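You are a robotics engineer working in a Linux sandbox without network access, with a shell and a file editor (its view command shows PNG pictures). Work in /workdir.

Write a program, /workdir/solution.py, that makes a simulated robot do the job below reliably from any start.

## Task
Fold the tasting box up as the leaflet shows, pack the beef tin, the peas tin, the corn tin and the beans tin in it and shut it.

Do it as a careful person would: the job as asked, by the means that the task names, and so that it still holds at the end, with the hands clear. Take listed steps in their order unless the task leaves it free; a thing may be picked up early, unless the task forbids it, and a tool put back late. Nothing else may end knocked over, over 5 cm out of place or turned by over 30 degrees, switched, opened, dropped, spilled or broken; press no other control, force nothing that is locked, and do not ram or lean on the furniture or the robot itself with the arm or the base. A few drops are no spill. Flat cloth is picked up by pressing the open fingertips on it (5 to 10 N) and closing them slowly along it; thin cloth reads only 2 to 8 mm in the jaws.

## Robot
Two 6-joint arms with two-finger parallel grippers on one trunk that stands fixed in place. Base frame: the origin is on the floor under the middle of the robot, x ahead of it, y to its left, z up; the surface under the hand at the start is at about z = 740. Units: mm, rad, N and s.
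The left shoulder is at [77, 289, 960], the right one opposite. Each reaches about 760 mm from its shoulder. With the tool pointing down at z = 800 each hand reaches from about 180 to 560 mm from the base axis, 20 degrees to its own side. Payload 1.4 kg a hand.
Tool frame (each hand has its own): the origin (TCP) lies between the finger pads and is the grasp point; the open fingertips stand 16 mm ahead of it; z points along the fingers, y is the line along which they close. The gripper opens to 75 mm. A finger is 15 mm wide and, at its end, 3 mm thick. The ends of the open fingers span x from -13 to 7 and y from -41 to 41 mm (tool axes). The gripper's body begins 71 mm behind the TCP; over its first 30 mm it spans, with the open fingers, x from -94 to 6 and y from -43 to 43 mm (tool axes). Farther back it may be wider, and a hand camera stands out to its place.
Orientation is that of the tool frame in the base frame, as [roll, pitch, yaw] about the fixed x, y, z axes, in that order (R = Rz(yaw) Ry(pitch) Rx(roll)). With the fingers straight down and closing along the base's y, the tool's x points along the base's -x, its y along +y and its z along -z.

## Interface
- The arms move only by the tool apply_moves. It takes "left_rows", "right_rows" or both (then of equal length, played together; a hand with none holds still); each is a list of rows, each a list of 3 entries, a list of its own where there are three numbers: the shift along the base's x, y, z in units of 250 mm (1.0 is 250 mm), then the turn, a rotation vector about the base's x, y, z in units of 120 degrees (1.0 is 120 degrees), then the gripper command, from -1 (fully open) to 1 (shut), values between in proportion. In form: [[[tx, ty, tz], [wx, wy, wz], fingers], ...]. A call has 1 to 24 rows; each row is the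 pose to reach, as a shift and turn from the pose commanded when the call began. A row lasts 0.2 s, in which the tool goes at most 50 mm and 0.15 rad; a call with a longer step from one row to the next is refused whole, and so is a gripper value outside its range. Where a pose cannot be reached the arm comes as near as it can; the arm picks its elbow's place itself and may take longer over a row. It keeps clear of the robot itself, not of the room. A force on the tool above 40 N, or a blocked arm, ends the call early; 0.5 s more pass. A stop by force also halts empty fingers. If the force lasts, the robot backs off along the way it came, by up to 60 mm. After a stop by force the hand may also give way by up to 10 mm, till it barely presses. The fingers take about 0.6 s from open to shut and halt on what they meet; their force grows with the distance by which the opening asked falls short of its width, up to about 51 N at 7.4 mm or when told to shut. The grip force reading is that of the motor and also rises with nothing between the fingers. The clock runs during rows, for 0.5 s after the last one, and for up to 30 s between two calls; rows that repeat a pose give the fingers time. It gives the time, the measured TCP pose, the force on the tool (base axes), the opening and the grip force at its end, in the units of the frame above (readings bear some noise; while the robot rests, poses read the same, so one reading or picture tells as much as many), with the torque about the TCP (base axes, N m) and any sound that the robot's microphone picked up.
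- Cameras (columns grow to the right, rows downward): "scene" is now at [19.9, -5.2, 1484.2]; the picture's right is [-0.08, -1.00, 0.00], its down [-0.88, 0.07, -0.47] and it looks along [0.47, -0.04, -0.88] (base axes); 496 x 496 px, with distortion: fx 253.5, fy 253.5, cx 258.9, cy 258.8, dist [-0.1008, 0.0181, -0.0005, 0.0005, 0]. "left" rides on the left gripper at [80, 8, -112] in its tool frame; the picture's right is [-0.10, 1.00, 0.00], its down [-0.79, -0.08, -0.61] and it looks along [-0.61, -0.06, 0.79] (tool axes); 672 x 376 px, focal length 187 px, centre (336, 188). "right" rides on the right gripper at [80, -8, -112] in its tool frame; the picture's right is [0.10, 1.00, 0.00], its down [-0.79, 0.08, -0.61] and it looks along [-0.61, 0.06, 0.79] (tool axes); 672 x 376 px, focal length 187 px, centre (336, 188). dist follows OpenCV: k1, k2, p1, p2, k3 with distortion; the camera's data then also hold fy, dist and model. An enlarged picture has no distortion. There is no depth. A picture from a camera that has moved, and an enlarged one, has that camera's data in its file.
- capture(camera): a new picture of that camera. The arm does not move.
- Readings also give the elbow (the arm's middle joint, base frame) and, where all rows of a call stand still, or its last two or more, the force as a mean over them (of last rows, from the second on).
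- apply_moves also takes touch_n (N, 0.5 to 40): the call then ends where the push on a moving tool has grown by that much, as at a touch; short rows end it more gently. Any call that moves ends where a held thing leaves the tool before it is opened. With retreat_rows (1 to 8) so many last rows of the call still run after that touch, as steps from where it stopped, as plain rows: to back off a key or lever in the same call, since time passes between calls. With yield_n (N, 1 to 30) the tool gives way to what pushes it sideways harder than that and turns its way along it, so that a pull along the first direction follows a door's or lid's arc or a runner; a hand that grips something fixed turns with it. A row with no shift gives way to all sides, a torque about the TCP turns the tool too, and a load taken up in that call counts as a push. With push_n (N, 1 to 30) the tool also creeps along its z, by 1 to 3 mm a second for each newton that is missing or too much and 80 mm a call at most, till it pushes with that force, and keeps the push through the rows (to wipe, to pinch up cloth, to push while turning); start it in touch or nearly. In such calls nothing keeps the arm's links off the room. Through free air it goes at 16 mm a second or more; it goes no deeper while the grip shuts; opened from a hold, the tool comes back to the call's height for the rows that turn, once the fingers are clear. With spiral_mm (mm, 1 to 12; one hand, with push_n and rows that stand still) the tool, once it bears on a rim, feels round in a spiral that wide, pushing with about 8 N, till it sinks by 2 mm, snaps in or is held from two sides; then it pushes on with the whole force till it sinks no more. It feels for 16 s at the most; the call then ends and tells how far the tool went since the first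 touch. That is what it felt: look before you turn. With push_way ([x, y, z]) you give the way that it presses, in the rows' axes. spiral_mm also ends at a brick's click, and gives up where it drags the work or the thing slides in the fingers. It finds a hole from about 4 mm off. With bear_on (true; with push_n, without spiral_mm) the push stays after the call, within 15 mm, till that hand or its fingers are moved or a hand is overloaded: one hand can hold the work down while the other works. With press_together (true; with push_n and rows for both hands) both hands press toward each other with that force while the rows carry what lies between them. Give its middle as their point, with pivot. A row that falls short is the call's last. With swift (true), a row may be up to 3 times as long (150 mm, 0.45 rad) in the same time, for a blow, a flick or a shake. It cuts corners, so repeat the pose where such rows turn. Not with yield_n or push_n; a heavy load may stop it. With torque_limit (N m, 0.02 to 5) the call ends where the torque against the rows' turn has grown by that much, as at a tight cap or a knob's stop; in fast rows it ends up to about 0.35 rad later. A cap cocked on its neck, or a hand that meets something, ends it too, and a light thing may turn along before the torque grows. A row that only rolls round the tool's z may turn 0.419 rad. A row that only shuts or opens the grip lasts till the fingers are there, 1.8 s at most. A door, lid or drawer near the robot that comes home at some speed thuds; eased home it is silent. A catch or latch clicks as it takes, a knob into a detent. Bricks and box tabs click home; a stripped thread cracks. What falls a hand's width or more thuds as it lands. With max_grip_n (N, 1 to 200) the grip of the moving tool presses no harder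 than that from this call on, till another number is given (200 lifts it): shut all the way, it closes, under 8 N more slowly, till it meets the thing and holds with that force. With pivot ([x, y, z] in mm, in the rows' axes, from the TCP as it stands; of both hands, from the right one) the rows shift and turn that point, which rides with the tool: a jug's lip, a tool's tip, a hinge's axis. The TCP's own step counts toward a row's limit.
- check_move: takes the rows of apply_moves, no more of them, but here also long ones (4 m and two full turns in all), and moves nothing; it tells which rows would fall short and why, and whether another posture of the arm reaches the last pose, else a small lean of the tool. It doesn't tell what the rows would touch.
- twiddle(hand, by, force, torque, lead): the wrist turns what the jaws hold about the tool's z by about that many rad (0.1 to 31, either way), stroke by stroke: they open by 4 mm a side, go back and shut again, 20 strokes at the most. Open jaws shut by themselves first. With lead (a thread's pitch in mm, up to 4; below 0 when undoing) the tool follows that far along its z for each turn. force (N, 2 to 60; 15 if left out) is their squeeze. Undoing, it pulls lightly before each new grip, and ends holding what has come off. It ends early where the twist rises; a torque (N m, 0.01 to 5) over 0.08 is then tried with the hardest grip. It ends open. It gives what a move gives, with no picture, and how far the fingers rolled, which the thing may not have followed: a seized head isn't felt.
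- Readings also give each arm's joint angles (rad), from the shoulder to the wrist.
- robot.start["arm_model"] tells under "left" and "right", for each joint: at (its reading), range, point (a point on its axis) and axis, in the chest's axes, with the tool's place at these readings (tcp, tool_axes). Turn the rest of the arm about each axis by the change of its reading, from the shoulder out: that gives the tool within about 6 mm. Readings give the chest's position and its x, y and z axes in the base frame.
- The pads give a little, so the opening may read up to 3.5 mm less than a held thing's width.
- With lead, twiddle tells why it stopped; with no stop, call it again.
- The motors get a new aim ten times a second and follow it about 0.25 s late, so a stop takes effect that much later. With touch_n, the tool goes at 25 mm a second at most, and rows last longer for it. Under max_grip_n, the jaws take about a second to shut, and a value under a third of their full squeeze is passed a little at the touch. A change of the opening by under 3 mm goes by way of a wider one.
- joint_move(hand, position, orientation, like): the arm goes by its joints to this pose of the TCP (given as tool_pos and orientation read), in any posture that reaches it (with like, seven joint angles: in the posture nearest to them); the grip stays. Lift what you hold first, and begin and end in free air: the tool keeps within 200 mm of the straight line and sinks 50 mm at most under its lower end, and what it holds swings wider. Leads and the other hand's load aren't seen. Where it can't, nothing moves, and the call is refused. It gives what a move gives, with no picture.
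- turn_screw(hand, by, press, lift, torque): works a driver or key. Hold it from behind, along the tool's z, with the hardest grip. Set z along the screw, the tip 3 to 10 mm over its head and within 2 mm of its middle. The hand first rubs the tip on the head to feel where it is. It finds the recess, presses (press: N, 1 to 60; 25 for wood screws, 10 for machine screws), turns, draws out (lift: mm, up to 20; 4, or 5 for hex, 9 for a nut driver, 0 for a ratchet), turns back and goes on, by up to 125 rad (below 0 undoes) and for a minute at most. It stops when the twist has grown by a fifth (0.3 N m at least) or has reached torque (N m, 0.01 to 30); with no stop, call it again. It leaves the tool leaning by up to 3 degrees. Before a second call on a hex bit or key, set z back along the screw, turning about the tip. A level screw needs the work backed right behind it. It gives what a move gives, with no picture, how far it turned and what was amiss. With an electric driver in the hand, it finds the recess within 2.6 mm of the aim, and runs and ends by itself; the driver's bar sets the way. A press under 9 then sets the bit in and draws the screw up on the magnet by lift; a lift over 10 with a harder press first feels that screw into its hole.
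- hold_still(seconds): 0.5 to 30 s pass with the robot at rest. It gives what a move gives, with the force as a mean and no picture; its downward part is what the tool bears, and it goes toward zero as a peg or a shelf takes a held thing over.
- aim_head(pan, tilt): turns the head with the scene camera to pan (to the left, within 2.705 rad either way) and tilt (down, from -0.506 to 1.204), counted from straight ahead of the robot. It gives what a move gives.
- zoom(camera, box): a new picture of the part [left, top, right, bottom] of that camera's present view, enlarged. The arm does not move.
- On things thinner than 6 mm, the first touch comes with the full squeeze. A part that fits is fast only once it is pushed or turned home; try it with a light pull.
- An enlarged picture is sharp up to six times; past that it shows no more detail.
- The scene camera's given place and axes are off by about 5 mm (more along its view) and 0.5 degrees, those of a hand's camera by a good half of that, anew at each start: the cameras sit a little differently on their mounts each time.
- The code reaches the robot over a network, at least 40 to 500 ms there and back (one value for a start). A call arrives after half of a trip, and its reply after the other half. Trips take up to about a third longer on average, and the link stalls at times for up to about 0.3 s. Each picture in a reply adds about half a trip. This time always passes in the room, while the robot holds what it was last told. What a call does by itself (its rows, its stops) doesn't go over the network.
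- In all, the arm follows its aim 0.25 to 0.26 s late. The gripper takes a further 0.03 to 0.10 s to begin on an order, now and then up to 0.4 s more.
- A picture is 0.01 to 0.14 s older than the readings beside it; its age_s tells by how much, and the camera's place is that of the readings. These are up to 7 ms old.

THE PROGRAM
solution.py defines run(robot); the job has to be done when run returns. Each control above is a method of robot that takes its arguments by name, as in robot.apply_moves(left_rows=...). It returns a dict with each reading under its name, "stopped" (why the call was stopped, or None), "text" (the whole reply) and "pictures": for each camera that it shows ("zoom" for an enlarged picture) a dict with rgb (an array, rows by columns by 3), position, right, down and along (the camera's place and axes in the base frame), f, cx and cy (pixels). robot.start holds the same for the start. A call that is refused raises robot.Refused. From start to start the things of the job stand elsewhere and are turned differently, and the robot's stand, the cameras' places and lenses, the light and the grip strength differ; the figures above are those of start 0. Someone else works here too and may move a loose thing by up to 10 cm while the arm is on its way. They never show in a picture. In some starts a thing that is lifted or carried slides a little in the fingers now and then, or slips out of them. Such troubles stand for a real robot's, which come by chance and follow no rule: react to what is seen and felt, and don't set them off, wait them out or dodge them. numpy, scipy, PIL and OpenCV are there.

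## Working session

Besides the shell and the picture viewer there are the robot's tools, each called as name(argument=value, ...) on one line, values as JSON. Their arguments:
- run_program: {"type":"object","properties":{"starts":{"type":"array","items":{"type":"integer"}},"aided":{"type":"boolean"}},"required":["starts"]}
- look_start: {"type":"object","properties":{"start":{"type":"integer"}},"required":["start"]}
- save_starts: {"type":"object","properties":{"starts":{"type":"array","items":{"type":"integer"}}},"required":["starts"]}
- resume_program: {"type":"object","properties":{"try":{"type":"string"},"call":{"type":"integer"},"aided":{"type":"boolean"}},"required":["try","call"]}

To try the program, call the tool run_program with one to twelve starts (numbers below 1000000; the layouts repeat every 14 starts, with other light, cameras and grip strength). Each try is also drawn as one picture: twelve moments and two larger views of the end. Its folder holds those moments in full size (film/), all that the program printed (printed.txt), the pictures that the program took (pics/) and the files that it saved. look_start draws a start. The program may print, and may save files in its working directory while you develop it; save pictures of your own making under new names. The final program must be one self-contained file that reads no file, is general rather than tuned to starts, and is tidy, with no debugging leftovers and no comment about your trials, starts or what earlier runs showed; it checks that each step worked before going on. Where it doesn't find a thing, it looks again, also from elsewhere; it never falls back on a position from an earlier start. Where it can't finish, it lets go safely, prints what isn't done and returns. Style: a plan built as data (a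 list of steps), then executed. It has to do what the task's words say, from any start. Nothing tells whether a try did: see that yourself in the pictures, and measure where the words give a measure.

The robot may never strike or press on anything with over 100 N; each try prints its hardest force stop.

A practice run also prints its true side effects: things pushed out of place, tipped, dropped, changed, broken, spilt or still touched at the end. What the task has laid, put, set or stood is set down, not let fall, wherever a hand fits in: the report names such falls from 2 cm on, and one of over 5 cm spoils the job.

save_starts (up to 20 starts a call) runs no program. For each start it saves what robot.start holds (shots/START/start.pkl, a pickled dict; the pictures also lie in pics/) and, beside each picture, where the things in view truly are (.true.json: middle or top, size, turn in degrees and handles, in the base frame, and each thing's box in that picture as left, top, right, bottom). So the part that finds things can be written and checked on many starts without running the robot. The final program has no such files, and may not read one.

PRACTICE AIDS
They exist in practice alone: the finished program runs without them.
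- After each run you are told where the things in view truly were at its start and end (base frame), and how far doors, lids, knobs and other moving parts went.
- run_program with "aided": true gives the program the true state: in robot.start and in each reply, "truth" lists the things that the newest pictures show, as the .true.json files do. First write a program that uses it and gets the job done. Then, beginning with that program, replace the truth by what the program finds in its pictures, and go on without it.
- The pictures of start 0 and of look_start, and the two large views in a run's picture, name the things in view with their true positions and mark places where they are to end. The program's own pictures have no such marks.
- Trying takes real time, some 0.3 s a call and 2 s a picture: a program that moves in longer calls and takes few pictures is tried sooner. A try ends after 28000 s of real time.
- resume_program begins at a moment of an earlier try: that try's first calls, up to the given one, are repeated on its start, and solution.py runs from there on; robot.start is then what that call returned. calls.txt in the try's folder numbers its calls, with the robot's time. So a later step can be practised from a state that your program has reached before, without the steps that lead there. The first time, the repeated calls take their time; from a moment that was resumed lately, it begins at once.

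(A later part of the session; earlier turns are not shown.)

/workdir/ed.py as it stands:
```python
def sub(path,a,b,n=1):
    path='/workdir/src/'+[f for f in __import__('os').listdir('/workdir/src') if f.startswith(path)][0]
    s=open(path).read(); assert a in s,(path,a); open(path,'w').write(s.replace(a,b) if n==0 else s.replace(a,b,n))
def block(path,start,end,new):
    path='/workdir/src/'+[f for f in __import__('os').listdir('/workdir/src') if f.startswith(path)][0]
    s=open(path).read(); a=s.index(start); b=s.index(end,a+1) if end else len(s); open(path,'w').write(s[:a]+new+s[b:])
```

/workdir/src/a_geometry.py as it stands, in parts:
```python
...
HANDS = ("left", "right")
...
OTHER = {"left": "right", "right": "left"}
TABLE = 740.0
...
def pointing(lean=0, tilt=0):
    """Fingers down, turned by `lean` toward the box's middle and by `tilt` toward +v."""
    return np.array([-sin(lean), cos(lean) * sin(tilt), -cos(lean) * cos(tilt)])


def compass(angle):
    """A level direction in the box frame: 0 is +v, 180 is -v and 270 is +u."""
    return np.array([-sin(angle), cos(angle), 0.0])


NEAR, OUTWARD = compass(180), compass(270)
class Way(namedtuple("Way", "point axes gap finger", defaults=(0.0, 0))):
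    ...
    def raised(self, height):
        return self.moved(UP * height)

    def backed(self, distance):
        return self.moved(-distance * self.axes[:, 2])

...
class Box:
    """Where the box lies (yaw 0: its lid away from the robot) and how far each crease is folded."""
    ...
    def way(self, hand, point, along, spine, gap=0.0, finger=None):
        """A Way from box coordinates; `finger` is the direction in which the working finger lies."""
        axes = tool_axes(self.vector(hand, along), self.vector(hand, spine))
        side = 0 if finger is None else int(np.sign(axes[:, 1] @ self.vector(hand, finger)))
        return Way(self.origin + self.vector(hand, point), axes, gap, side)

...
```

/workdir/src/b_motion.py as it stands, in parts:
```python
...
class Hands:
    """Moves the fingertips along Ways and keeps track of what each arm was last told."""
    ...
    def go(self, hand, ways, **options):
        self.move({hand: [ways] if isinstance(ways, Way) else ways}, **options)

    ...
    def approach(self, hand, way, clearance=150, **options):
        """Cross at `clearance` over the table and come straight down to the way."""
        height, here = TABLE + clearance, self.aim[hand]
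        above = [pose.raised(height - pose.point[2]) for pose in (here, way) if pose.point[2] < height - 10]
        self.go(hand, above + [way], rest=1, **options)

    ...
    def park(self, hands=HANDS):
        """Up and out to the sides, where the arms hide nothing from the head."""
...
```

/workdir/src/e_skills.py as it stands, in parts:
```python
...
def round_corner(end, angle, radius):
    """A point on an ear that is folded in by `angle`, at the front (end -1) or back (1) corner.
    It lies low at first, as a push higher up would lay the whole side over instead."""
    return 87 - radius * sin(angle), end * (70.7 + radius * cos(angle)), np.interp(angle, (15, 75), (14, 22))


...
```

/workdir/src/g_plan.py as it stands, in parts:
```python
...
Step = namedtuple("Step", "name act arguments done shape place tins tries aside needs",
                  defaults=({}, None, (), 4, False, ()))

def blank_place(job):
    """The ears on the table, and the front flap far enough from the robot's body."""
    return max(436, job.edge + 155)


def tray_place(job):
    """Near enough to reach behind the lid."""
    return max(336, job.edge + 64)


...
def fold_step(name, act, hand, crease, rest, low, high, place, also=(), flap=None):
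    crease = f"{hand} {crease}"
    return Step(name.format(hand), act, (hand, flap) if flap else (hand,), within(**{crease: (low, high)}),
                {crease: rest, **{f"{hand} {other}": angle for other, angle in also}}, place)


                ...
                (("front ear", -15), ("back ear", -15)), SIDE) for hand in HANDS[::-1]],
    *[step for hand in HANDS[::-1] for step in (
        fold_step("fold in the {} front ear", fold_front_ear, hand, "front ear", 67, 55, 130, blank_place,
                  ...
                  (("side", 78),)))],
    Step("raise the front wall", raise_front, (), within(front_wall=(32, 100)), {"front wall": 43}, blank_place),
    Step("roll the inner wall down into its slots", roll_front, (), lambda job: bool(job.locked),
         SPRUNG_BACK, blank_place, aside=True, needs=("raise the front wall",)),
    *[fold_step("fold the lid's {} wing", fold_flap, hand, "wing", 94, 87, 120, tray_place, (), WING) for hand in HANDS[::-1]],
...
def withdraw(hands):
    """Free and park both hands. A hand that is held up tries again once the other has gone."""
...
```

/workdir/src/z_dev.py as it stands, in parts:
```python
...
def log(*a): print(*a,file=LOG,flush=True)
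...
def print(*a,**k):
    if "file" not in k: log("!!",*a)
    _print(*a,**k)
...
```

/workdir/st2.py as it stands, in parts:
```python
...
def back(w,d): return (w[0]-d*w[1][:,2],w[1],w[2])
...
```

```bash
cd /workdir && for f in runs/081_start*/log.txt runs/077_start4[67]/log.txt; do echo "## $(echo $f | cut -c6-16) $(awk '/=== fold up the right side/{p=1} /=== fold up the left/{p=0} p' $f | grep "SEE\|slide_box" | awk '/SEE/{printf "%s%s ", $3,$4; if(n++>3) exit}') BW/LID/TK: $(awk '/=== raise the front/{exit} {print}' $f | grep -o " \(BW\|LID\|TK\)=[-0-9]*" | tr -d '\n' | tail -c 60)"; done; grep -h -B3 -A8 "slide_box.* r p" runs/081_start57/log.txt | head -0; awk '/=== fold the lid.s right wing/{p=1} p' runs/081_start61/log.txt | grep -m14 "slide_box\|SEE" | cut -c1-140
```

```text
## 081_start56 [442.0,-16.0,-11.2]d[1.0,7.0,-0.2] [436.2,-4.2,-4.0]d[1.2,6.8,-0.0] [436.2,-4.8,-4.2]d[1.2,6.2,-0.2] [436.5,-3.0,-4.1]d[1.5,6.0,-0.1] [438.2,-2.5,-4.1]d[3.2,6.5,-0.1]  BW/LID/TK:  BW=2 BW=14 BW=2 BW=0 BW=2 BW=13 BW=2 BW=0
## 081_start57 [402.0,-13.2,-0.3]d[-5.0,-8.2,-0.3] [419.0,-5.5,-0.6]d[-4.0,-8.5,0.4] [425.2,-2.8,-0.6]d[-3.8,-7.8,-0.6] [425.2,-3.5,-0.7]d[-3.8,-9.5,0.3] [425.2,-1.5,-0.5]d[-3.8,-8.5,-0.5]  BW/LID/TK:  BW=2 BW=15 BW=3 BW=0 BW=13 BW=2 BW=0
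## 081_start58 [465.7,46.8,17.1]d[-3.3,-0.2,0.1] [441.5,9.8,5.8]d[-3.5,-0.2,-0.2] [441.5,9.2,5.6]d[-3.5,-0.8,-0.4] [442.5,11.8,5.3]d[-2.5,-0.2,0.3] [445.0,12.5,5.2]d[0.0,0.5,0.2]  BW/LID/TK:  BW=2 BW=0 BW=2 BW=14 BW=2 BW=0 BW=13 BW=2 BW=-0
## 081_start59 [413.2,13.5,-1.4]d[-8.8,1.5,-0.4] [425.0,5.5,-0.7]d[-9.0,1.5,0.3] [424.8,4.8,-0.8]d[-9.2,0.8,0.2] [425.2,6.8,-0.7]d[-8.8,1.8,0.3] [427.8,7.0,-0.8]d[-6.2,2.0,0.2]  BW/LID/TK:  BW=2 BW=0 BW=2 BW=14 BW=2 BW=0 BW=2 BW=13 BW=2 BW=0
## 081_start61 [426.2,-5.5,-3.5]d[-2.8,-0.5,-0.5] [426.2,-6.2,-3.7]d[-2.8,-1.2,-0.7] [426.5,-4.2,-3.6]d[-2.5,-1.2,-0.6] [429.0,-3.8,-3.6]d[0.0,-0.8,-0.6] [427.2,-3.0,-3.6]d[-1.8,-1.0,0.4]  BW/LID/TK:  BW=2 BW=14 BW=2 BW=0 BW=2 BW=13 BW=2 BW=0
## 081_start63 [410.0,3.5,4.0]d[-5.0,-7.5,0.0] [423.2,2.0,2.4]d[-4.8,-8.0,-0.6] [423.0,1.2,2.2]d[-5.0,-8.8,-0.8] [423.2,2.8,2.4]d[-4.8,-8.2,-0.6] [423.5,3.2,2.6]d[-4.5,-7.8,-0.4]  BW/LID/TK:  BW=12 BW=0 BW=13 BW=2
## 081_start64 [422.5,18.5,-11.8]d[-3.5,5.5,0.2] [425.8,7.0,-6.2]d[-3.2,6.0,-0.2] [425.8,6.2,-6.4]d[-3.2,5.2,-0.4] [426.0,8.8,-6.2]d[-3.0,5.8,-0.2] [428.2,8.8,-6.2]d[-0.8,5.8,-0.2]  BW/LID/TK:  BW=2 BW=0 BW=2 BW=14 BW=2 BW=0 BW=2 BW=14 BW=2 BW=0
## 081_start65 [445.8,21.0,3.8]d[-7.2,4.0,-0.2] [445.8,20.5,3.7]d[-7.2,3.5,-0.3] [446.0,22.0,3.9]d[-6.0,4.0,-0.1] [449.2,22.5,3.8]d[-2.8,4.5,-0.2] [446.8,23.2,3.9]d[-5.2,4.2,-0.1]  BW/LID/TK:  BW=2 BW=0 BW=2 BW=14 BW=2 BW=0 BW=12 BW=2 BW=0
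## 081_start66 [422.2,9.8,1.4]d[-5.8,0.8,0.4] [422.2,9.2,1.2]d[-5.8,-0.8,0.2] [422.2,11.0,1.4]d[-5.8,0.0,0.4] [424.5,11.5,1.4]d[-3.5,0.5,0.4] [423.2,12.2,1.3]d[-4.8,0.2,0.3]  BW/LID/TK:  BW=2 BW=0 BW=2 BW=14 BW=2 BW=0 BW=2 BW=13 BW=2 BW=0
## 081_start67 [423.5,9.5,2.2]d[-3.5,-1.5,0.2] [423.5,9.0,2.1]d[-3.5,-2.0,0.1] [423.8,10.8,2.2]d[-3.2,-1.2,0.2] [426.8,11.5,2.2]d[-0.2,-0.5,0.2] [424.2,11.8,2.2]d[-2.8,-1.2,0.2]  BW/LID/TK:  BW=2 BW=14 BW=2 BW=0 BW=2 BW=13 BW=2 BW=0
## 081_start68 [414.2,-8.5,-10.2]d[-1.8,3.5,-0.2] [422.0,-4.5,-5.8]d[-2.0,3.5,0.2] [422.0,-5.0,-5.9]d[-2.0,3.0,0.1] [422.2,-2.8,-5.7]d[-1.8,4.2,0.3] [425.0,-2.5,-5.8]d[1.0,4.5,0.2]  BW/LID/TK:  BW=2 BW=14 BW=2 BW=-0 BW=2 BW=13 BW=2 BW=-0
## 081_start69 [415.2,25.2,-4.2]d[-4.8,2.2,-0.2] [425.0,9.2,-1.6]d[-5.0,2.2,0.4] [425.2,8.2,-1.8]d[-4.8,1.2,0.2] [425.5,10.5,-1.6]d[-4.5,1.5,0.4] [428.0,11.0,-1.7]d[-2.0,3.0,0.3]  BW/LID/TK:  BW=2 BW=14 BW=2 BW=0 BW=13 BW=2 BW=0
## 077_start46 [441.8,-11.0,-12.4]d[-6.2,-1.0,-0.4] [437.5,-3.0,-6.1]d[-6.5,-1.0,-0.1] [437.5,-3.5,-6.2]d[-6.5,-1.5,-0.2] [437.8,-1.5,-6.0]d[-6.2,-1.5,0.0] [439.8,-1.2,-6.1]d[-4.2,-1.2,-0.1]  BW/LID/TK:  BW=2 BW=14 BW=3 BW=0 BW=14 BW=3 BW=1
## 077_start47 [420.5,-5.2,-5.1]d[-8.5,3.8,-0.1] [420.2,-5.8,-5.3]d[-8.8,3.2,-0.3] [420.5,-4.0,-5.1]d[-8.5,4.0,-0.1] [420.5,-4.8,-5.2]d[-8.5,3.2,-0.2] [420.8,-2.2,-5.0]d[-8.2,3.8,-0.0]  BW/LID/TK:  BW=2 BW=14 BW=2 BW=0 BW=12 BW=2 BW=0
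[712] slide_box:1064 r p[86,-1,80] e[0,-1,3] F[-1,0,1] o35 |
[714] slide_box:1065 r p[86,0,34] e[-1,0,2] F[0,-1,2] o35 |
[716] slide_box:1065 r p[87,0,32] e[0,0,2] F[-1,0,2] o35 |
[718] slide_box:1066 r p[86,0,31] e[-1,0,1] F[3,-4,2] o2 |
[720] slide_box:1067 r p[89,-91,31] e[1,0,1] F[-1,5,4] o2 | box[335,-2,0]
[722] slide_box:1068 r p[89,-91,31] e[1,0,1] F[1,0,0] o36 |
[726] SEE [333.5,-2.8,-0.4] d[-1.5,-0.8,-0.4] mis0.5 RS=90/90 2s
[733] SEE [333.5,-2.8,-0.5] d[-1.5,-0.8,-0.5] mis0.6  2s
[758] SEE [334.8,0.5,-0.9] d[-1.2,-0.5,0.1] mis0.5 RW=0/8 2s
[765] SEE [335.0,0.5,-0.7] d[-1.0,-0.5,0.3] mis0.4 RW=0/11 2s
[812] SEE [335.0,-1.0,-0.9] d[-2.0,-1.0,0.1] mis0.6 RW=98/99 3s
[819] SEE [335.0,-0.8,-0.9] d[-2.0,-0.8,0.1] mis0.6  2s
[844] SEE [335.2,-1.5,-1.0] d[-1.8,-0.5,-0.0] mis0.6 LW=0/4 1s
[851] SEE [335.5,-1.5,-1.2] d[-1.5,-0.5,-0.2] mis0.4 LW=0/10 2s
```

```bash
cd /workdir && cat x8.py; cat ed.py; cat mk.py; python3 - <<'E'
from ed import *
sub('g','''def blank_place(job):
    """The ears on the table, and the front flap far enough from the robot's body."""
    return max(436, job.edge + 155)
''','''def blank_place(job):
    """The ears on the table, and the fingers behind them clear of what stands at its back."""
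    return max(394, job.edge + 155)


def front_place(job):
    """The front flap far enough from the robot's body."""
    return max(436, job.edge + 155)
''')
sub('g','{"front wall": 43}, blank_place)','{"front wall": 43}, front_place)')
sub('g','SPRUNG_BACK, blank_place, aside','SPRUNG_BACK, front_place, aside')
E
grep -n "_place" src/g_plan.py
```

```text
def run(robot):
    h=Hands(robot); h.park()
    def hook(box,slope,gap=75):
        wall,lid=27,0; upright=min(90,max(wall,slope-lid)); lean,tilt=np.interp(slope,(35,90),(36,22)),np.interp(slope,(35,70,95,150),(5,12,12,5))
        v,w=on_lid(upright,slope-upright,136); down=max(slope,90+tilt)
        return box.way("right",(10,v-26*cos(down)+2*sin(down),w-26*sin(down)-2*cos(down)),pointing(lean,tilt),OUTWARD,gap,finger=(0,1,0))
    for x,y in [(300,-10),(320,20),(385,0)]:
        box=Box(x,y,0); w=box.way("left",(71,-69,14),pointing(45,-17),compass(162)); log("--",x)
        DEV["job"]=type("J",(),dict(box=box))
        try:
            h.approach("left",w.raised(45)); h.go("left",w,step=15,rest=1); h.press("left",8,bear_on=True)
            h.approach("right",hook(box,27).backed(90),clearance=230); h.go("right",hook(box,27),rest=1); h.go("right",[hook(box,s) for s in (40,60,90,110)],rest=1); h.go("right",[hook(box,s) for s in (130,156)],rest=1); log("   left F",I(h.reply["left_force"]))
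            h.go("right",hook(box,156,44))
            h.go("left",h.aim["left"].backed(70).raised(40),slack=50); h.anchor("left")
            b=lambda *p:box.way("left",p,pointing(20,5),OUTWARD)
            h.go("left",[b(150,92,110),b(40,92,40),b(0,92,14)],rest=1)
        except Hitch as e: log("!!",e)
        withdraw(h)
def sub(path,a,b,n=1):
    path='/workdir/src/'+[f for f in __import__('os').listdir('/workdir/src') if f.startswith(path)][0]
    s=open(path).read(); assert a in s,(path,a); open(path,'w').write(s.replace(a,b) if n==0 else s.replace(a,b,n))
def block(path,start,end,new):
    path='/workdir/src/'+[f for f in __import__('os').listdir('/workdir/src') if f.startswith(path)][0]
    s=open(path).read(); a=s.index(start); b=s.index(end,a+1) if end else len(s); open(path,'w').write(s[:a]+new+s[b:])
#!/usr/bin/env python3
# mk.py [final] [KEY=value ...] [resume=RUNDIR:step-substring]
import sys,glob,pickle,numpy as np,py_compile
src=''.join(open(f).read() for f in sorted(glob.glob('/workdir/src/[a-y]_*.py')))
if 'final' not in sys.argv:
    o=dict(CHECK='False',TRUE_ANGLES='False',TRUE_TINS='False',TIPS='False',TRIES='9',CALS='None',STOP_AFTER='None',RESUME='None')
    def plain(x):
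        if isinstance(x,dict): return {k:plain(v) for k,v in x.items()}
        if isinstance(x,(list,tuple)): return [plain(v) for v in x]
        return x.tolist() if hasattr(x,'tolist') else x
    extra=''
    for a in sys.argv[1:]:
        k,v=a.split('=',1)
        if k=='resume':
            d,name=v.split(':'); f=open(glob.glob(f'/workdir/runs/{d}*/state.pkl')[0],'rb')
            while name not in (st:=pickle.load(f))['step']: pass
            def plain(x):
                if isinstance(x,dict): return {k:plain(v) for k,v in x.items()}
                if isinstance(x,(list,tuple)): return [plain(v) for v in x]
                return x.tolist() if hasattr(x,'tolist') else x
            o['RESUME']=repr(plain(st)); print('resume at call',st['n'],st['step'])
        elif k=='cals': o['CALS']=repr(plain(pickle.load(open('/workdir/data/cals.pkl','rb'))))
        elif k=='exp': extra=open(v).read()
        else: o[k]=v
    src+='\n'+''.join(f'{k}={v}\n' for k,v in o.items())+open('/workdir/src/z_dev.py').read()+extra
open('/workdir/solution.py','w').write(src); py_compile.compile('/workdir/solution.py',doraise=True)
11:def blank_place(job):
16:def front_place(job):
21:def tray_place(job):
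26:def shutting_place(job):
43:    *[fold_step("fold up the {} side", fold_flap, hand, "side", 85, 77, 115, blank_place,
46:        fold_step("fold in the {} front ear", fold_front_ear, hand, "front ear", 67, 55, 130, blank_place,
48:        fold_step("fold in the {} back ear", fold_back_ear, hand, "back ear", 92, 84, 130, blank_place,
50:    Step("raise the front wall", raise_front, (), within(front_wall=(32, 100)), {"front wall": 43}, front_place),
52:         SPRUNG_BACK, front_place, aside=True, needs=("raise the front wall",)),
53:    *[fold_step("fold the lid's {} wing", fold_flap, hand, "wing", 94, 87, 120, tray_place, (), WING) for hand in HANDS[::-1]],
54:    Step("raise the back wall", raise_back, (), within(back_wall=(22, 100)), {"back wall": 31}, tray_place),
55:    Step("fold the tuck flap", fold_tuck, (), within(tuck=(54, 110)), {"back wall": 28, "tuck": 65}, tray_place,
57:    *[Step("pack the " + name, pack_tin, (name,), lambda job, name=name: packed(job, name), {}, tray_place, (name,), 6)
59:    Step("shut the lid", shut_lid, (), lambda job: lid_slope(job.box) > 160, SHUT, shutting_place, aside=True),
```

```bash
cd /workdir && cat > x9.py <<'E'

def run(robot):
    h=Hands(robot); h.park()
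    for x,y,yaw,hand in [(378,0,0,"right"),(378,25,-8,"right"),(378,-25,8,"left"),(378,25,-8,"left"),(366,0,0,"left")]:
        box=Box(x,y,yaw); log("--",x,y,yaw,hand); DEV["job"]=type("J",(),dict(box=box))
        def tip(angle, lean, radius=42):
            return box.way(hand, round_corner(-1, angle, radius), pointing(lean, np.interp(angle, (10, 70), (0, 22))), compass(305)).raised(22)
        try:
            h.approach(OTHER[hand],box.way(OTHER[hand],(25,-15,28),pointing(22),NEAR))
            h.approach(hand, tip(-50, 30, 46).backed(80)); h.go(hand, tip(-50, 30, 46), step=25)
            for stage in ((-20, 30), (10, 30), (40, 26), (65, 22), (90, 18), (115, 12), (132, 8)): h.go(hand,tip(*stage),step=15,rest=1)
        except Hitch as e: log("!!",e)
        withdraw(h)
E
./mk.py exp=x9.py
```

```text
(no output)
```

run_program(starts=[49])

```text
start 49: the program ran to its end; ended at 143 s after 78 calls; force stops 0; side effects: none; picture: runs/082_start49/film.png
truly, at the start (base frame, mm): tasting box middle [300.0, 17.0, 741.0], turned -74.0 degrees; beef tin middle [255.0, 240.0, 750.0], turned -165.0 degrees; tasting box inside top [302.0, 17.0, 743.0], turned -74.0 degrees; peas tin middle [360.0, 355.0, 750.0], turned 27.0 degrees; corn tin middle [300.0, -200.0, 750.0], turned -30.0 degrees; beans tin middle [518.0, -156.0, 750.0], turned 48.0 degrees; tasting box right side middle [330.0, -89.0, 741.0], turned to 0.0 degrees (shut 90.0, open 0.0); tasting box right front ear middle [234.0, -116.0, 741.0], turned to -0.0 degrees (shut 90.0, open 0.0); tasting box right back ear middle [424.0, -63.0, 741.0], turned to 0.0 degrees (shut 90.0, open 0.0); tasting box front wall middle [206.0, -10.0, 741.0], turned to -0.0 degrees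 (shut 90.0, open 0.0); tasting box back wall middle [394.0, 43.0, 741.0], turned to -0.0 degrees (shut 90.0, open 0.0); tasting box wall top middle [180.0, -17.0, 741.0], turned to -0.0 degrees (shut 90.0, open 0.0); tasting box inner wall middle [155.0, -24.0, 741.0], turned to -0.0 degrees (shut 90.0, open 0.0); tasting box left back ear middle [364.0, 149.0, 741.0], turned to 0.0 degrees (shut 90.0, open 0.0); tasting box right lid wing middle [513.0, -27.0, 741.0], turned to 0.0 degrees (shut 90.0, open 0.0); tasting box left side middle [270.0, 123.0, 741.0], turned to 0.0 degrees (shut 90.0, open 0.0)
truly, at the end (base frame, mm): tasting box middle [300.0, 17.0, 741.0], turned -74.0 degrees; beef tin middle [255.0, 240.0, 750.0], turned -165.0 degrees; tasting box inside top [302.0, 17.0, 743.0], turned -74.0 degrees; peas tin middle [360.0, 355.0, 750.0], turned 27.0 degrees; corn tin middle [300.0, -200.0, 750.0], turned -30.0 degrees; beans tin middle [518.0, -156.0, 750.0], turned 48.0 degrees; cup bracket middle [509.0, -605.0, 744.0], turned -90.0 degrees; catch beaker middle [566.0, -490.0, 779.0], turned -90.0 degrees; tasting box left back ear middle [364.0, 149.0, 741.0], turned to 0.0 degrees (shut 90.0, open 0.0); tasting box left side middle [270.0, 123.0, 741.0], turned to 0.0 degrees (shut 90.0, open 0.0); tasting box right front ear middle [234.0, -116.0, 741.0], turned to -0.0 degrees (shut 90.0, open 0.0); tasting box left lid wing middle [459.0, 165.0, 741.0], turned to 0.0 degrees (shut 90.0, open 0.0); tasting box left front ear middle [174.0, 95.0, 741.0], turned to -0.0 degrees (shut 90.0, open 0.0); tasting box right side middle [330.0, -89.0, 741.0], turned to 0.0 degrees (shut 90.0, open 0.0); stand leg middle [681.0, -470.0, 813.0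], turned 90.0 degrees
truly, parts that move: tasting box right side turns from 90 (shut) to 0 (open) degrees: 0 at the start, 0 to 0 on the way, 0 at the end; tasting box right front ear turns from 90 (shut) to 0 (open) degrees: -0 at the start, -0 to -0 on the way, -0 at the end; tasting box right back ear turns from 90 (shut) to 0 (open) degrees: 0 at the start, 0 to 0 on the way, 0 at the end; tasting box front wall turns from 90 (shut) to 0 (open) degrees: -0 at the start, -0 to -0 on the way, -0 at the end; tasting box back wall turns from 90 (shut) to 0 (open) degrees: -0 at the start, -0 to -0 on the way, -0 at the end; tasting box wall top turns from 90 (shut) to 0 (open) degrees: -0 at the start, -0 to -0 on the way, -0 at the end; tasting box inner wall turns from 90 (shut) to 0 (open) degrees: -0 at the start, -0 to -0 on the way, -0 at the end; tasting box left back ear turns from 90 (shut) to 0 (open) degrees: 0 at the start, 0 to 0 on the way, 0 at the end
```

```bash
cd /workdir && grep -v "park:\|withdraw\|free_hand" runs/082_start49/log.txt | cut -c1-110 | sed 's/ o0 |//; s/run:[0-9]* //' | paste - - | cut -c1-170
```

```text
-- 378 0 0 right	[4] l p[-26,-17,28] e[-1,-2,0] F[-1,-1,2]
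[5] r p[166,-103,106] e[4,-2,0] F[0,0,1]	[6] r p[123,-107,36] e[1,-7,0] F[0,1,1]
[7] r p[100,-114,35] e[-1,-4,-1] F[0,0,2]	[8] r p[78,-116,36] e[-1,-4,0] F[2,-1,0]
[9] r p[61,-107,40] e[1,-5,0] F[2,-1,2]	[10] r p[50,-93,43] e[1,-4,1] F[1,-1,2]
[11] r p[41,-73,44] e[-4,-2,0] F[1,-2,0]	[12] r p[46,-55,44] e[-3,-2,0] F[1,-2,0]
[13] r p[53,-44,44] e[-3,-2,0] F[1,-2,0]	-- 378 25 -8 right
[19] l p[-27,-15,32] e[-2,0,4] F[0,0,1]	[20] r p[166,-102,103] e[4,-2,-2] F[-1,-1,2]
[21] r p[127,-108,35] e[5,-8,-1] F[2,0,0]	[22] r p[103,-114,35] e[2,-3,-1] F[2,-1,2]
[23] r p[81,-114,35] e[1,-2,-1] F[2,-1,0]	[24] r p[61,-106,38] e[1,-4,-1] F[2,-2,1]
[25] r p[47,-91,43] e[-2,-2,0] F[2,0,0]	[26] r p[41,-73,45] e[-4,-2,1] F[3,-1,1]
[27] r p[45,-55,44] e[-4,-2,0] F[2,-2,0]	[28] r p[53,-44,43] e[-3,-1,-1] F[2,-1,1]
-- 378 -25 8 left	[34] r p[28,-18,31] e[3,-3,3] F[0,0,2]
[35] l p[-164,-101,104] e[-2,0,-1] F[1,0,2]	[36] l p[-127,-104,37] e[-4,-4,1] F[1,0,1]
[37] l p[-104,-113,37] e[-3,-3,1] F[-1,0,1]	[38] l p[-81,-115,36] e[-1,-3,0] F[-2,-1,2]
[39] l p[-61,-106,39] e[-1,-4,0] F[-2,-1,2]	[40] l p[-48,-91,43] e[1,-3,0] F[-2,-1,1]
[41] l p[-43,-72,42] e[2,-2,-2] F[-3,-2,1]	[42] l p[-48,-54,43] e[1,-1,-1] F[-2,-1,1]
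[43] l p[-55,-44,43] e[0,-1,-1] F[-3,0,1]	-- 378 25 -8 left
[49] r p[25,-15,26] e[0,0,-2] F[2,-2,1]	[50] l p[-163,-102,108] e[-1,-2,3] F[0,0,1]
[51] l p[-125,-105,36] e[-2,-5,0] F[0,0,1]	[52] l p[-104,-112,36] e[-2,-2,0] F[0,2,-1]
[53] l p[-80,-115,35] e[0,-3,-1] F[-1,-2,2]	[54] l p[-60,-107,39] e[0,-4,-1] F[1,2,-2]
[55] l p[-49,-91,44] e[0,-3,1] F[-1,-1,1]	[56] l p[-44,-71,46] e[1,0,2] F[-2,-2,1]
[57] l p[-47,-52,47] e[2,1,3] F[-2,-1,1]	[58] l p[-52,-42,46] e[3,1,2] F[-2,-1,1]
-- 366 0 0 left	[64] r p[27,-18,28] e[2,-3,0] F[-1,0,1]
[65] l p[-164,-102,105] e[-1,-2,0] F[0,0,1]	[66] l p[-124,-106,36] e[-1,-5,0] F[-1,0,1]
[67] l p[-101,-113,35] e[1,-2,-1] F[-1,-1,1]	[68] l p[-79,-116,36] e[1,-4,0] F[-1,-1,1]
[69] l p[-61,-107,38] e[-1,-4,-2] F[-2,0,1]	[70] l p[-62,-106,38] e[-13,-18,-5] F[-1,-1,1]
[71] l p[-55,-88,41] e[-10,-17,-3] F[-3,-1,1]	[72] l p[-59,-68,41] e[-10,-15,-3] F[-2,-2,0]
[73] l p[-66,-58,40] e[-10,-16,-4] F[-2,-2,1]	
```

```bash
cd /workdir && cat > b4.py <<'E'
from off import *
box=Box(0,0,0)
def finger_pts(way):
    pts=[]
    for s in (-1,1):
        for z in np.arange(0,82,2.):
            th=np.interp(z,(0,29,42,87),(3,6,12,19)); xb=np.interp(z,(0,81),(-7,-94))
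            for y in (0,th): pts.append(way.tip+way.axes@(xb,s*(way.gap/2+y),-z))
    for z in (87,117):
        for y in (-43,43): pts.append(way.tip+way.axes@(-94,y,-z))
    return np.array(pts)
def ext(way,label):
    p=finger_pts(way); o=[]
    for h in (60,70,80):
        q=p[(p[:,2]<TABLE+h)]; i=q[:,0].argmax(); q2=q[q[:,1]>105]
        o.append('h%d x%.0f y%.0f (y>105: %s)'%(h,q[i,0],q[i,1],'%.0f'%q2[:,0].max() if len(q2) else '-'))
    print(label,*o)
def inner(angle, lean, gap, radius=42,tilt=0):
    spine = compass(np.interp(angle, (-50, 40), (205, 175)))
    return box.way("left", round_corner(1, angle, radius), pointing(lean,tilt), spine, gap, finger=(-1, 0, 0))
for tilt in (0,12):
  for st in ((-50,21,20,44),(-20, 23, 20,42), (10, 24, 30,42), (40, 18, 50,42), (65, 8, 65,42),(90, 0, 60,42)): ext(inner(*st,tilt),(tilt,st[0]))
ext(box.way("left",(130,192,0),pointing(21,12),NEAR,38,finger=(1,0,0)),'wing')
E
python3 b4.py
```

```text
(0, -50) h60 x168 y144 (y>105: 168) h70 x178 y145 (y>105: 178) h80 x189 y146 (y>105: 189)
(0, -20) h60 x184 y139 (y>105: 184) h70 x194 y142 (y>105: 194) h80 x205 y145 (y>105: 205)
(0, 10) h60 x193 y143 (y>105: 193) h70 x206 y148 (y>105: 206) h80 x210 y161 (y>105: 210)
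(0, 40) h60 x177 y150 (y>105: 177) h70 x188 y155 (y>105: 188) h80 x191 y139 (y>105: 191)
(0, 65) h60 x142 y138 (y>105: 142) h70 x153 y142 (y>105: 153) h80 x165 y147 (y>105: 165)
(0, 90) h60 x117 y40 (y>105: 111) h70 x128 y37 (y>105: 122) h80 x139 y37 (y>105: 132)
(12, -50) h60 x148 y146 (y>105: 148) h70 x155 y148 (y>105: 155) h80 x162 y149 (y>105: 162)
(12, -20) h60 x163 y140 (y>105: 163) h70 x170 y143 (y>105: 170) h80 x179 y147 (y>105: 179)
(12, 10) h60 x169 y142 (y>105: 169) h70 x178 y148 (y>105: 178) h80 x186 y153 (y>105: 186)
(12, 40) h60 x152 y147 (y>105: 152) h70 x160 y153 (y>105: 160) h80 x167 y158 (y>105: 167)
(12, 65) h60 x124 y137 (y>105: 124) h70 x131 y140 (y>105: 131) h80 x139 y144 (y>105: 139)
(12, 90) h60 x103 y42 (y>105: 97) h70 x110 y39 (y>105: 104) h80 x117 y37 (y>105: 113)
wing h60 x247 y168 (y>105: 247) h70 x256 y174 (y>105: 256) h80 x264 y180 (y>105: 264)
```

```bash
cd /workdir && cp keep081/g_plan.py src/g_plan.py 2>/dev/null || ls keep081; python3 - <<'E'
from ed import *
sub('g','''def tray_place(job):''','''def back_ear_place(job):
    """Near enough for the fingers behind the box to keep clear of what stands at the back of the table."""
    return max(372, job.edge + 155)


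def tray_place(job):''')
block('g','    *[step for hand in HANDS[::-1] for step in (','    Step("raise the front wall"','''    *[fold_step("fold in the {} front ear", fold_front_ear, hand, "front ear", 67, 55, 130, blank_place,
                (("side", 80),)) for hand in HANDS[::-1]],
    *[fold_step("fold in the {} back ear", fold_back_ear, hand, "back ear", 92, 84, 130, back_ear_place,
                (("side", 78),)) for hand in HANDS],
''')
E
sed -n 8,60p src/g_plan.py; awk '/=== fold the tuck/{p=1} /=== pack/{p=0} p' runs/081_start59/log.txt | grep -v "park:\|withdraw\|free_hand\|hold_down" | cut -c1-130 | head -24
```

```text
                  defaults=({}, None, (), 4, False, ()))


def blank_place(job):
    """The ears on the table, and the front flap far enough from the robot's body."""
    return max(436, job.edge + 155)


def back_ear_place(job):
    """Near enough for the fingers behind the box to keep clear of what stands at the back of the table."""
    return max(372, job.edge + 155)


def tray_place(job):
    """Near enough to reach behind the lid."""
    return max(336, job.edge + 64)


def shutting_place(job):
    """Near enough to reach behind the lid, with all of the box on the table."""
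    return max(336, job.edge + 88)


def within(**limits):
    return lambda job: all(low <= job.box[name.replace("_", " ")] <= high for name, (low, high) in limits.items())


def fold_step(name, act, hand, crease, rest, low, high, place, also=(), flap=None):
    crease = f"{hand} {crease}"
    return Step(name.format(hand), act, (hand, flap) if flap else (hand,), within(**{crease: (low, high)}),
                {crease: rest, **{f"{hand} {other}": angle for other, angle in also}}, place)


PLAN = [
    Step("take the bearings of the hands", take_bearings, (), lambda job: job.notes.get("views used", 0) >= 8),
    *[fold_step("fold up the {} side", fold_flap, hand, "side", 85, 77, 115, blank_place,
                (("front ear", -15), ("back ear", -15)), SIDE) for hand in HANDS[::-1]],
    *[fold_step("fold in the {} front ear", fold_front_ear, hand, "front ear", 67, 55, 130, blank_place,
                (("side", 80),)) for hand in HANDS[::-1]],
    *[fold_step("fold in the {} back ear", fold_back_ear, hand, "back ear", 92, 84, 130, back_ear_place,
                (("side", 78),)) for hand in HANDS],
    Step("raise the front wall", raise_front, (), within(front_wall=(32, 100)), {"front wall": 43}, blank_place),
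    Step("roll the inner wall down into its slots", roll_front, (), lambda job: bool(job.locked),
         SPRUNG_BACK, blank_place, aside=True, needs=("raise the front wall",)),
    *[fold_step("fold the lid's {} wing", fold_flap, hand, "wing", 94, 87, 120, tray_place, (), WING) for hand in HANDS[::-1]],
    Step("raise the back wall", raise_back, (), within(back_wall=(22, 100)), {"back wall": 31}, tray_place),
    Step("fold the tuck flap", fold_tuck, (), within(tuck=(54, 110)), {"back wall": 28, "tuck": 65}, tray_place,
         needs=("raise the back wall",)),
    *[Step("pack the " + name, pack_tin, (name,), lambda job, name=name: packed(job, name), {}, tray_place, (name,), 6)
      for name in TIN_COLOURS],
    Step("shut the lid", shut_lid, (), lambda job: lid_slope(job.box) > 160, SHUT, shutting_place, aside=True),
    Step("press the lid home", press_lid, (), lambda job: "pressed" in job.notes and lid_slope(job.box) > 177,
         SHUT, aside=True, needs=("shut the lid",)),
=== fold the tuck flap (call 932, 2016 s real, 1245 s robot)
=== raise the back wall (call 932, 2016 s real, 1245 s robot)
[939] SEE [345.5,-7.5,0.6] d[-7.5,2.5,-0.4] mis0.4 RW=99/92 3s
[941] fold_tuck:1392 r p[71,241,137] e[1,2,-1] F[1,-6,-1] o75 | BW=30 RW=92
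[943] fold_tuck:1393 r p[25,244,87] e[0,-2,1] F[2,-7,0] o75 |
[945] fold_tuck:1394 r p[29,83,193] e[1,3,-2] F[1,-1,-2] o36 | BW=35
[947] fold_tuck:1397 r p[30,96,194] e[0,3,0] F[2,-5,-2] o24 | box[354,-11,1]
[949] fold_tuck:1397 r p[32,89,190] e[2,-1,-3] F[-3,5,1] o24 |
[951] fold_tuck:1397 r p[29,94,197] e[1,1,1] F[3,-5,-2] o24 |
[953] fold_tuck:1398 r p[29,94,197] e[0,1,1] F[-1,1,1] o0 |
!! fold the tuck flap: the finger has missed the lid's end
[962] SEE [346.0,-9.5,0.6] d[-8.0,1.5,-0.4] mis0.6 BW=35/35 TK=29/0 RW=99/92 4s
=== raise the back wall (call 962, 2093 s real, 1287 s robot)
[969] SEE [346.2,-8.8,0.3] d[-7.8,2.2,-0.7] mis0.4 TK=29/0 RW=99/92 2s
[971] fold_tuck:1392 r p[71,228,147] e[1,-1,-1] F[2,-4,-1] o75 |
[973] fold_tuck:1393 r p[24,234,97] e[-1,-2,2] F[3,-7,0] o75 |
[975] fold_tuck:1394 r p[24,89,195] e[-4,8,1] F[-3,4,3] o36 | LS=90 BW=77 LID=7
[977] fold_tuck:1397 r p[28,98,196] e[-2,5,2] F[2,-5,-2] o24 |
[979] fold_tuck:1397 r p[33,89,190] e[1,0,-2] F[-3,4,2] o24 |
[981] fold_tuck:1397 r p[29,94,197] e[-1,3,2] F[2,-4,-1] o24 |
[983] fold_tuck:1398 r p[28,94,197] e[-1,3,2] F[3,-4,0] o2 | LID=9 TK=7
[985] fold_tuck:1402 r p[30,115,191] e[0,0,2] F[-1,2,2] o2 | LID=12 TK=32
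[987] fold_tuck:1402 r p[30,150,173] e[0,0,2] F[-2,2,3] o2 | LID=8 TK=64
[989] fold_tuck:1402 r p[31,179,149] e[1,-1,0] F[0,-1,3] o2 | LID=5 TK=88 box[355,-13,1]
```

```bash
cd /workdir && ./mk.py TRIES=3
```

```text
(no output)
```

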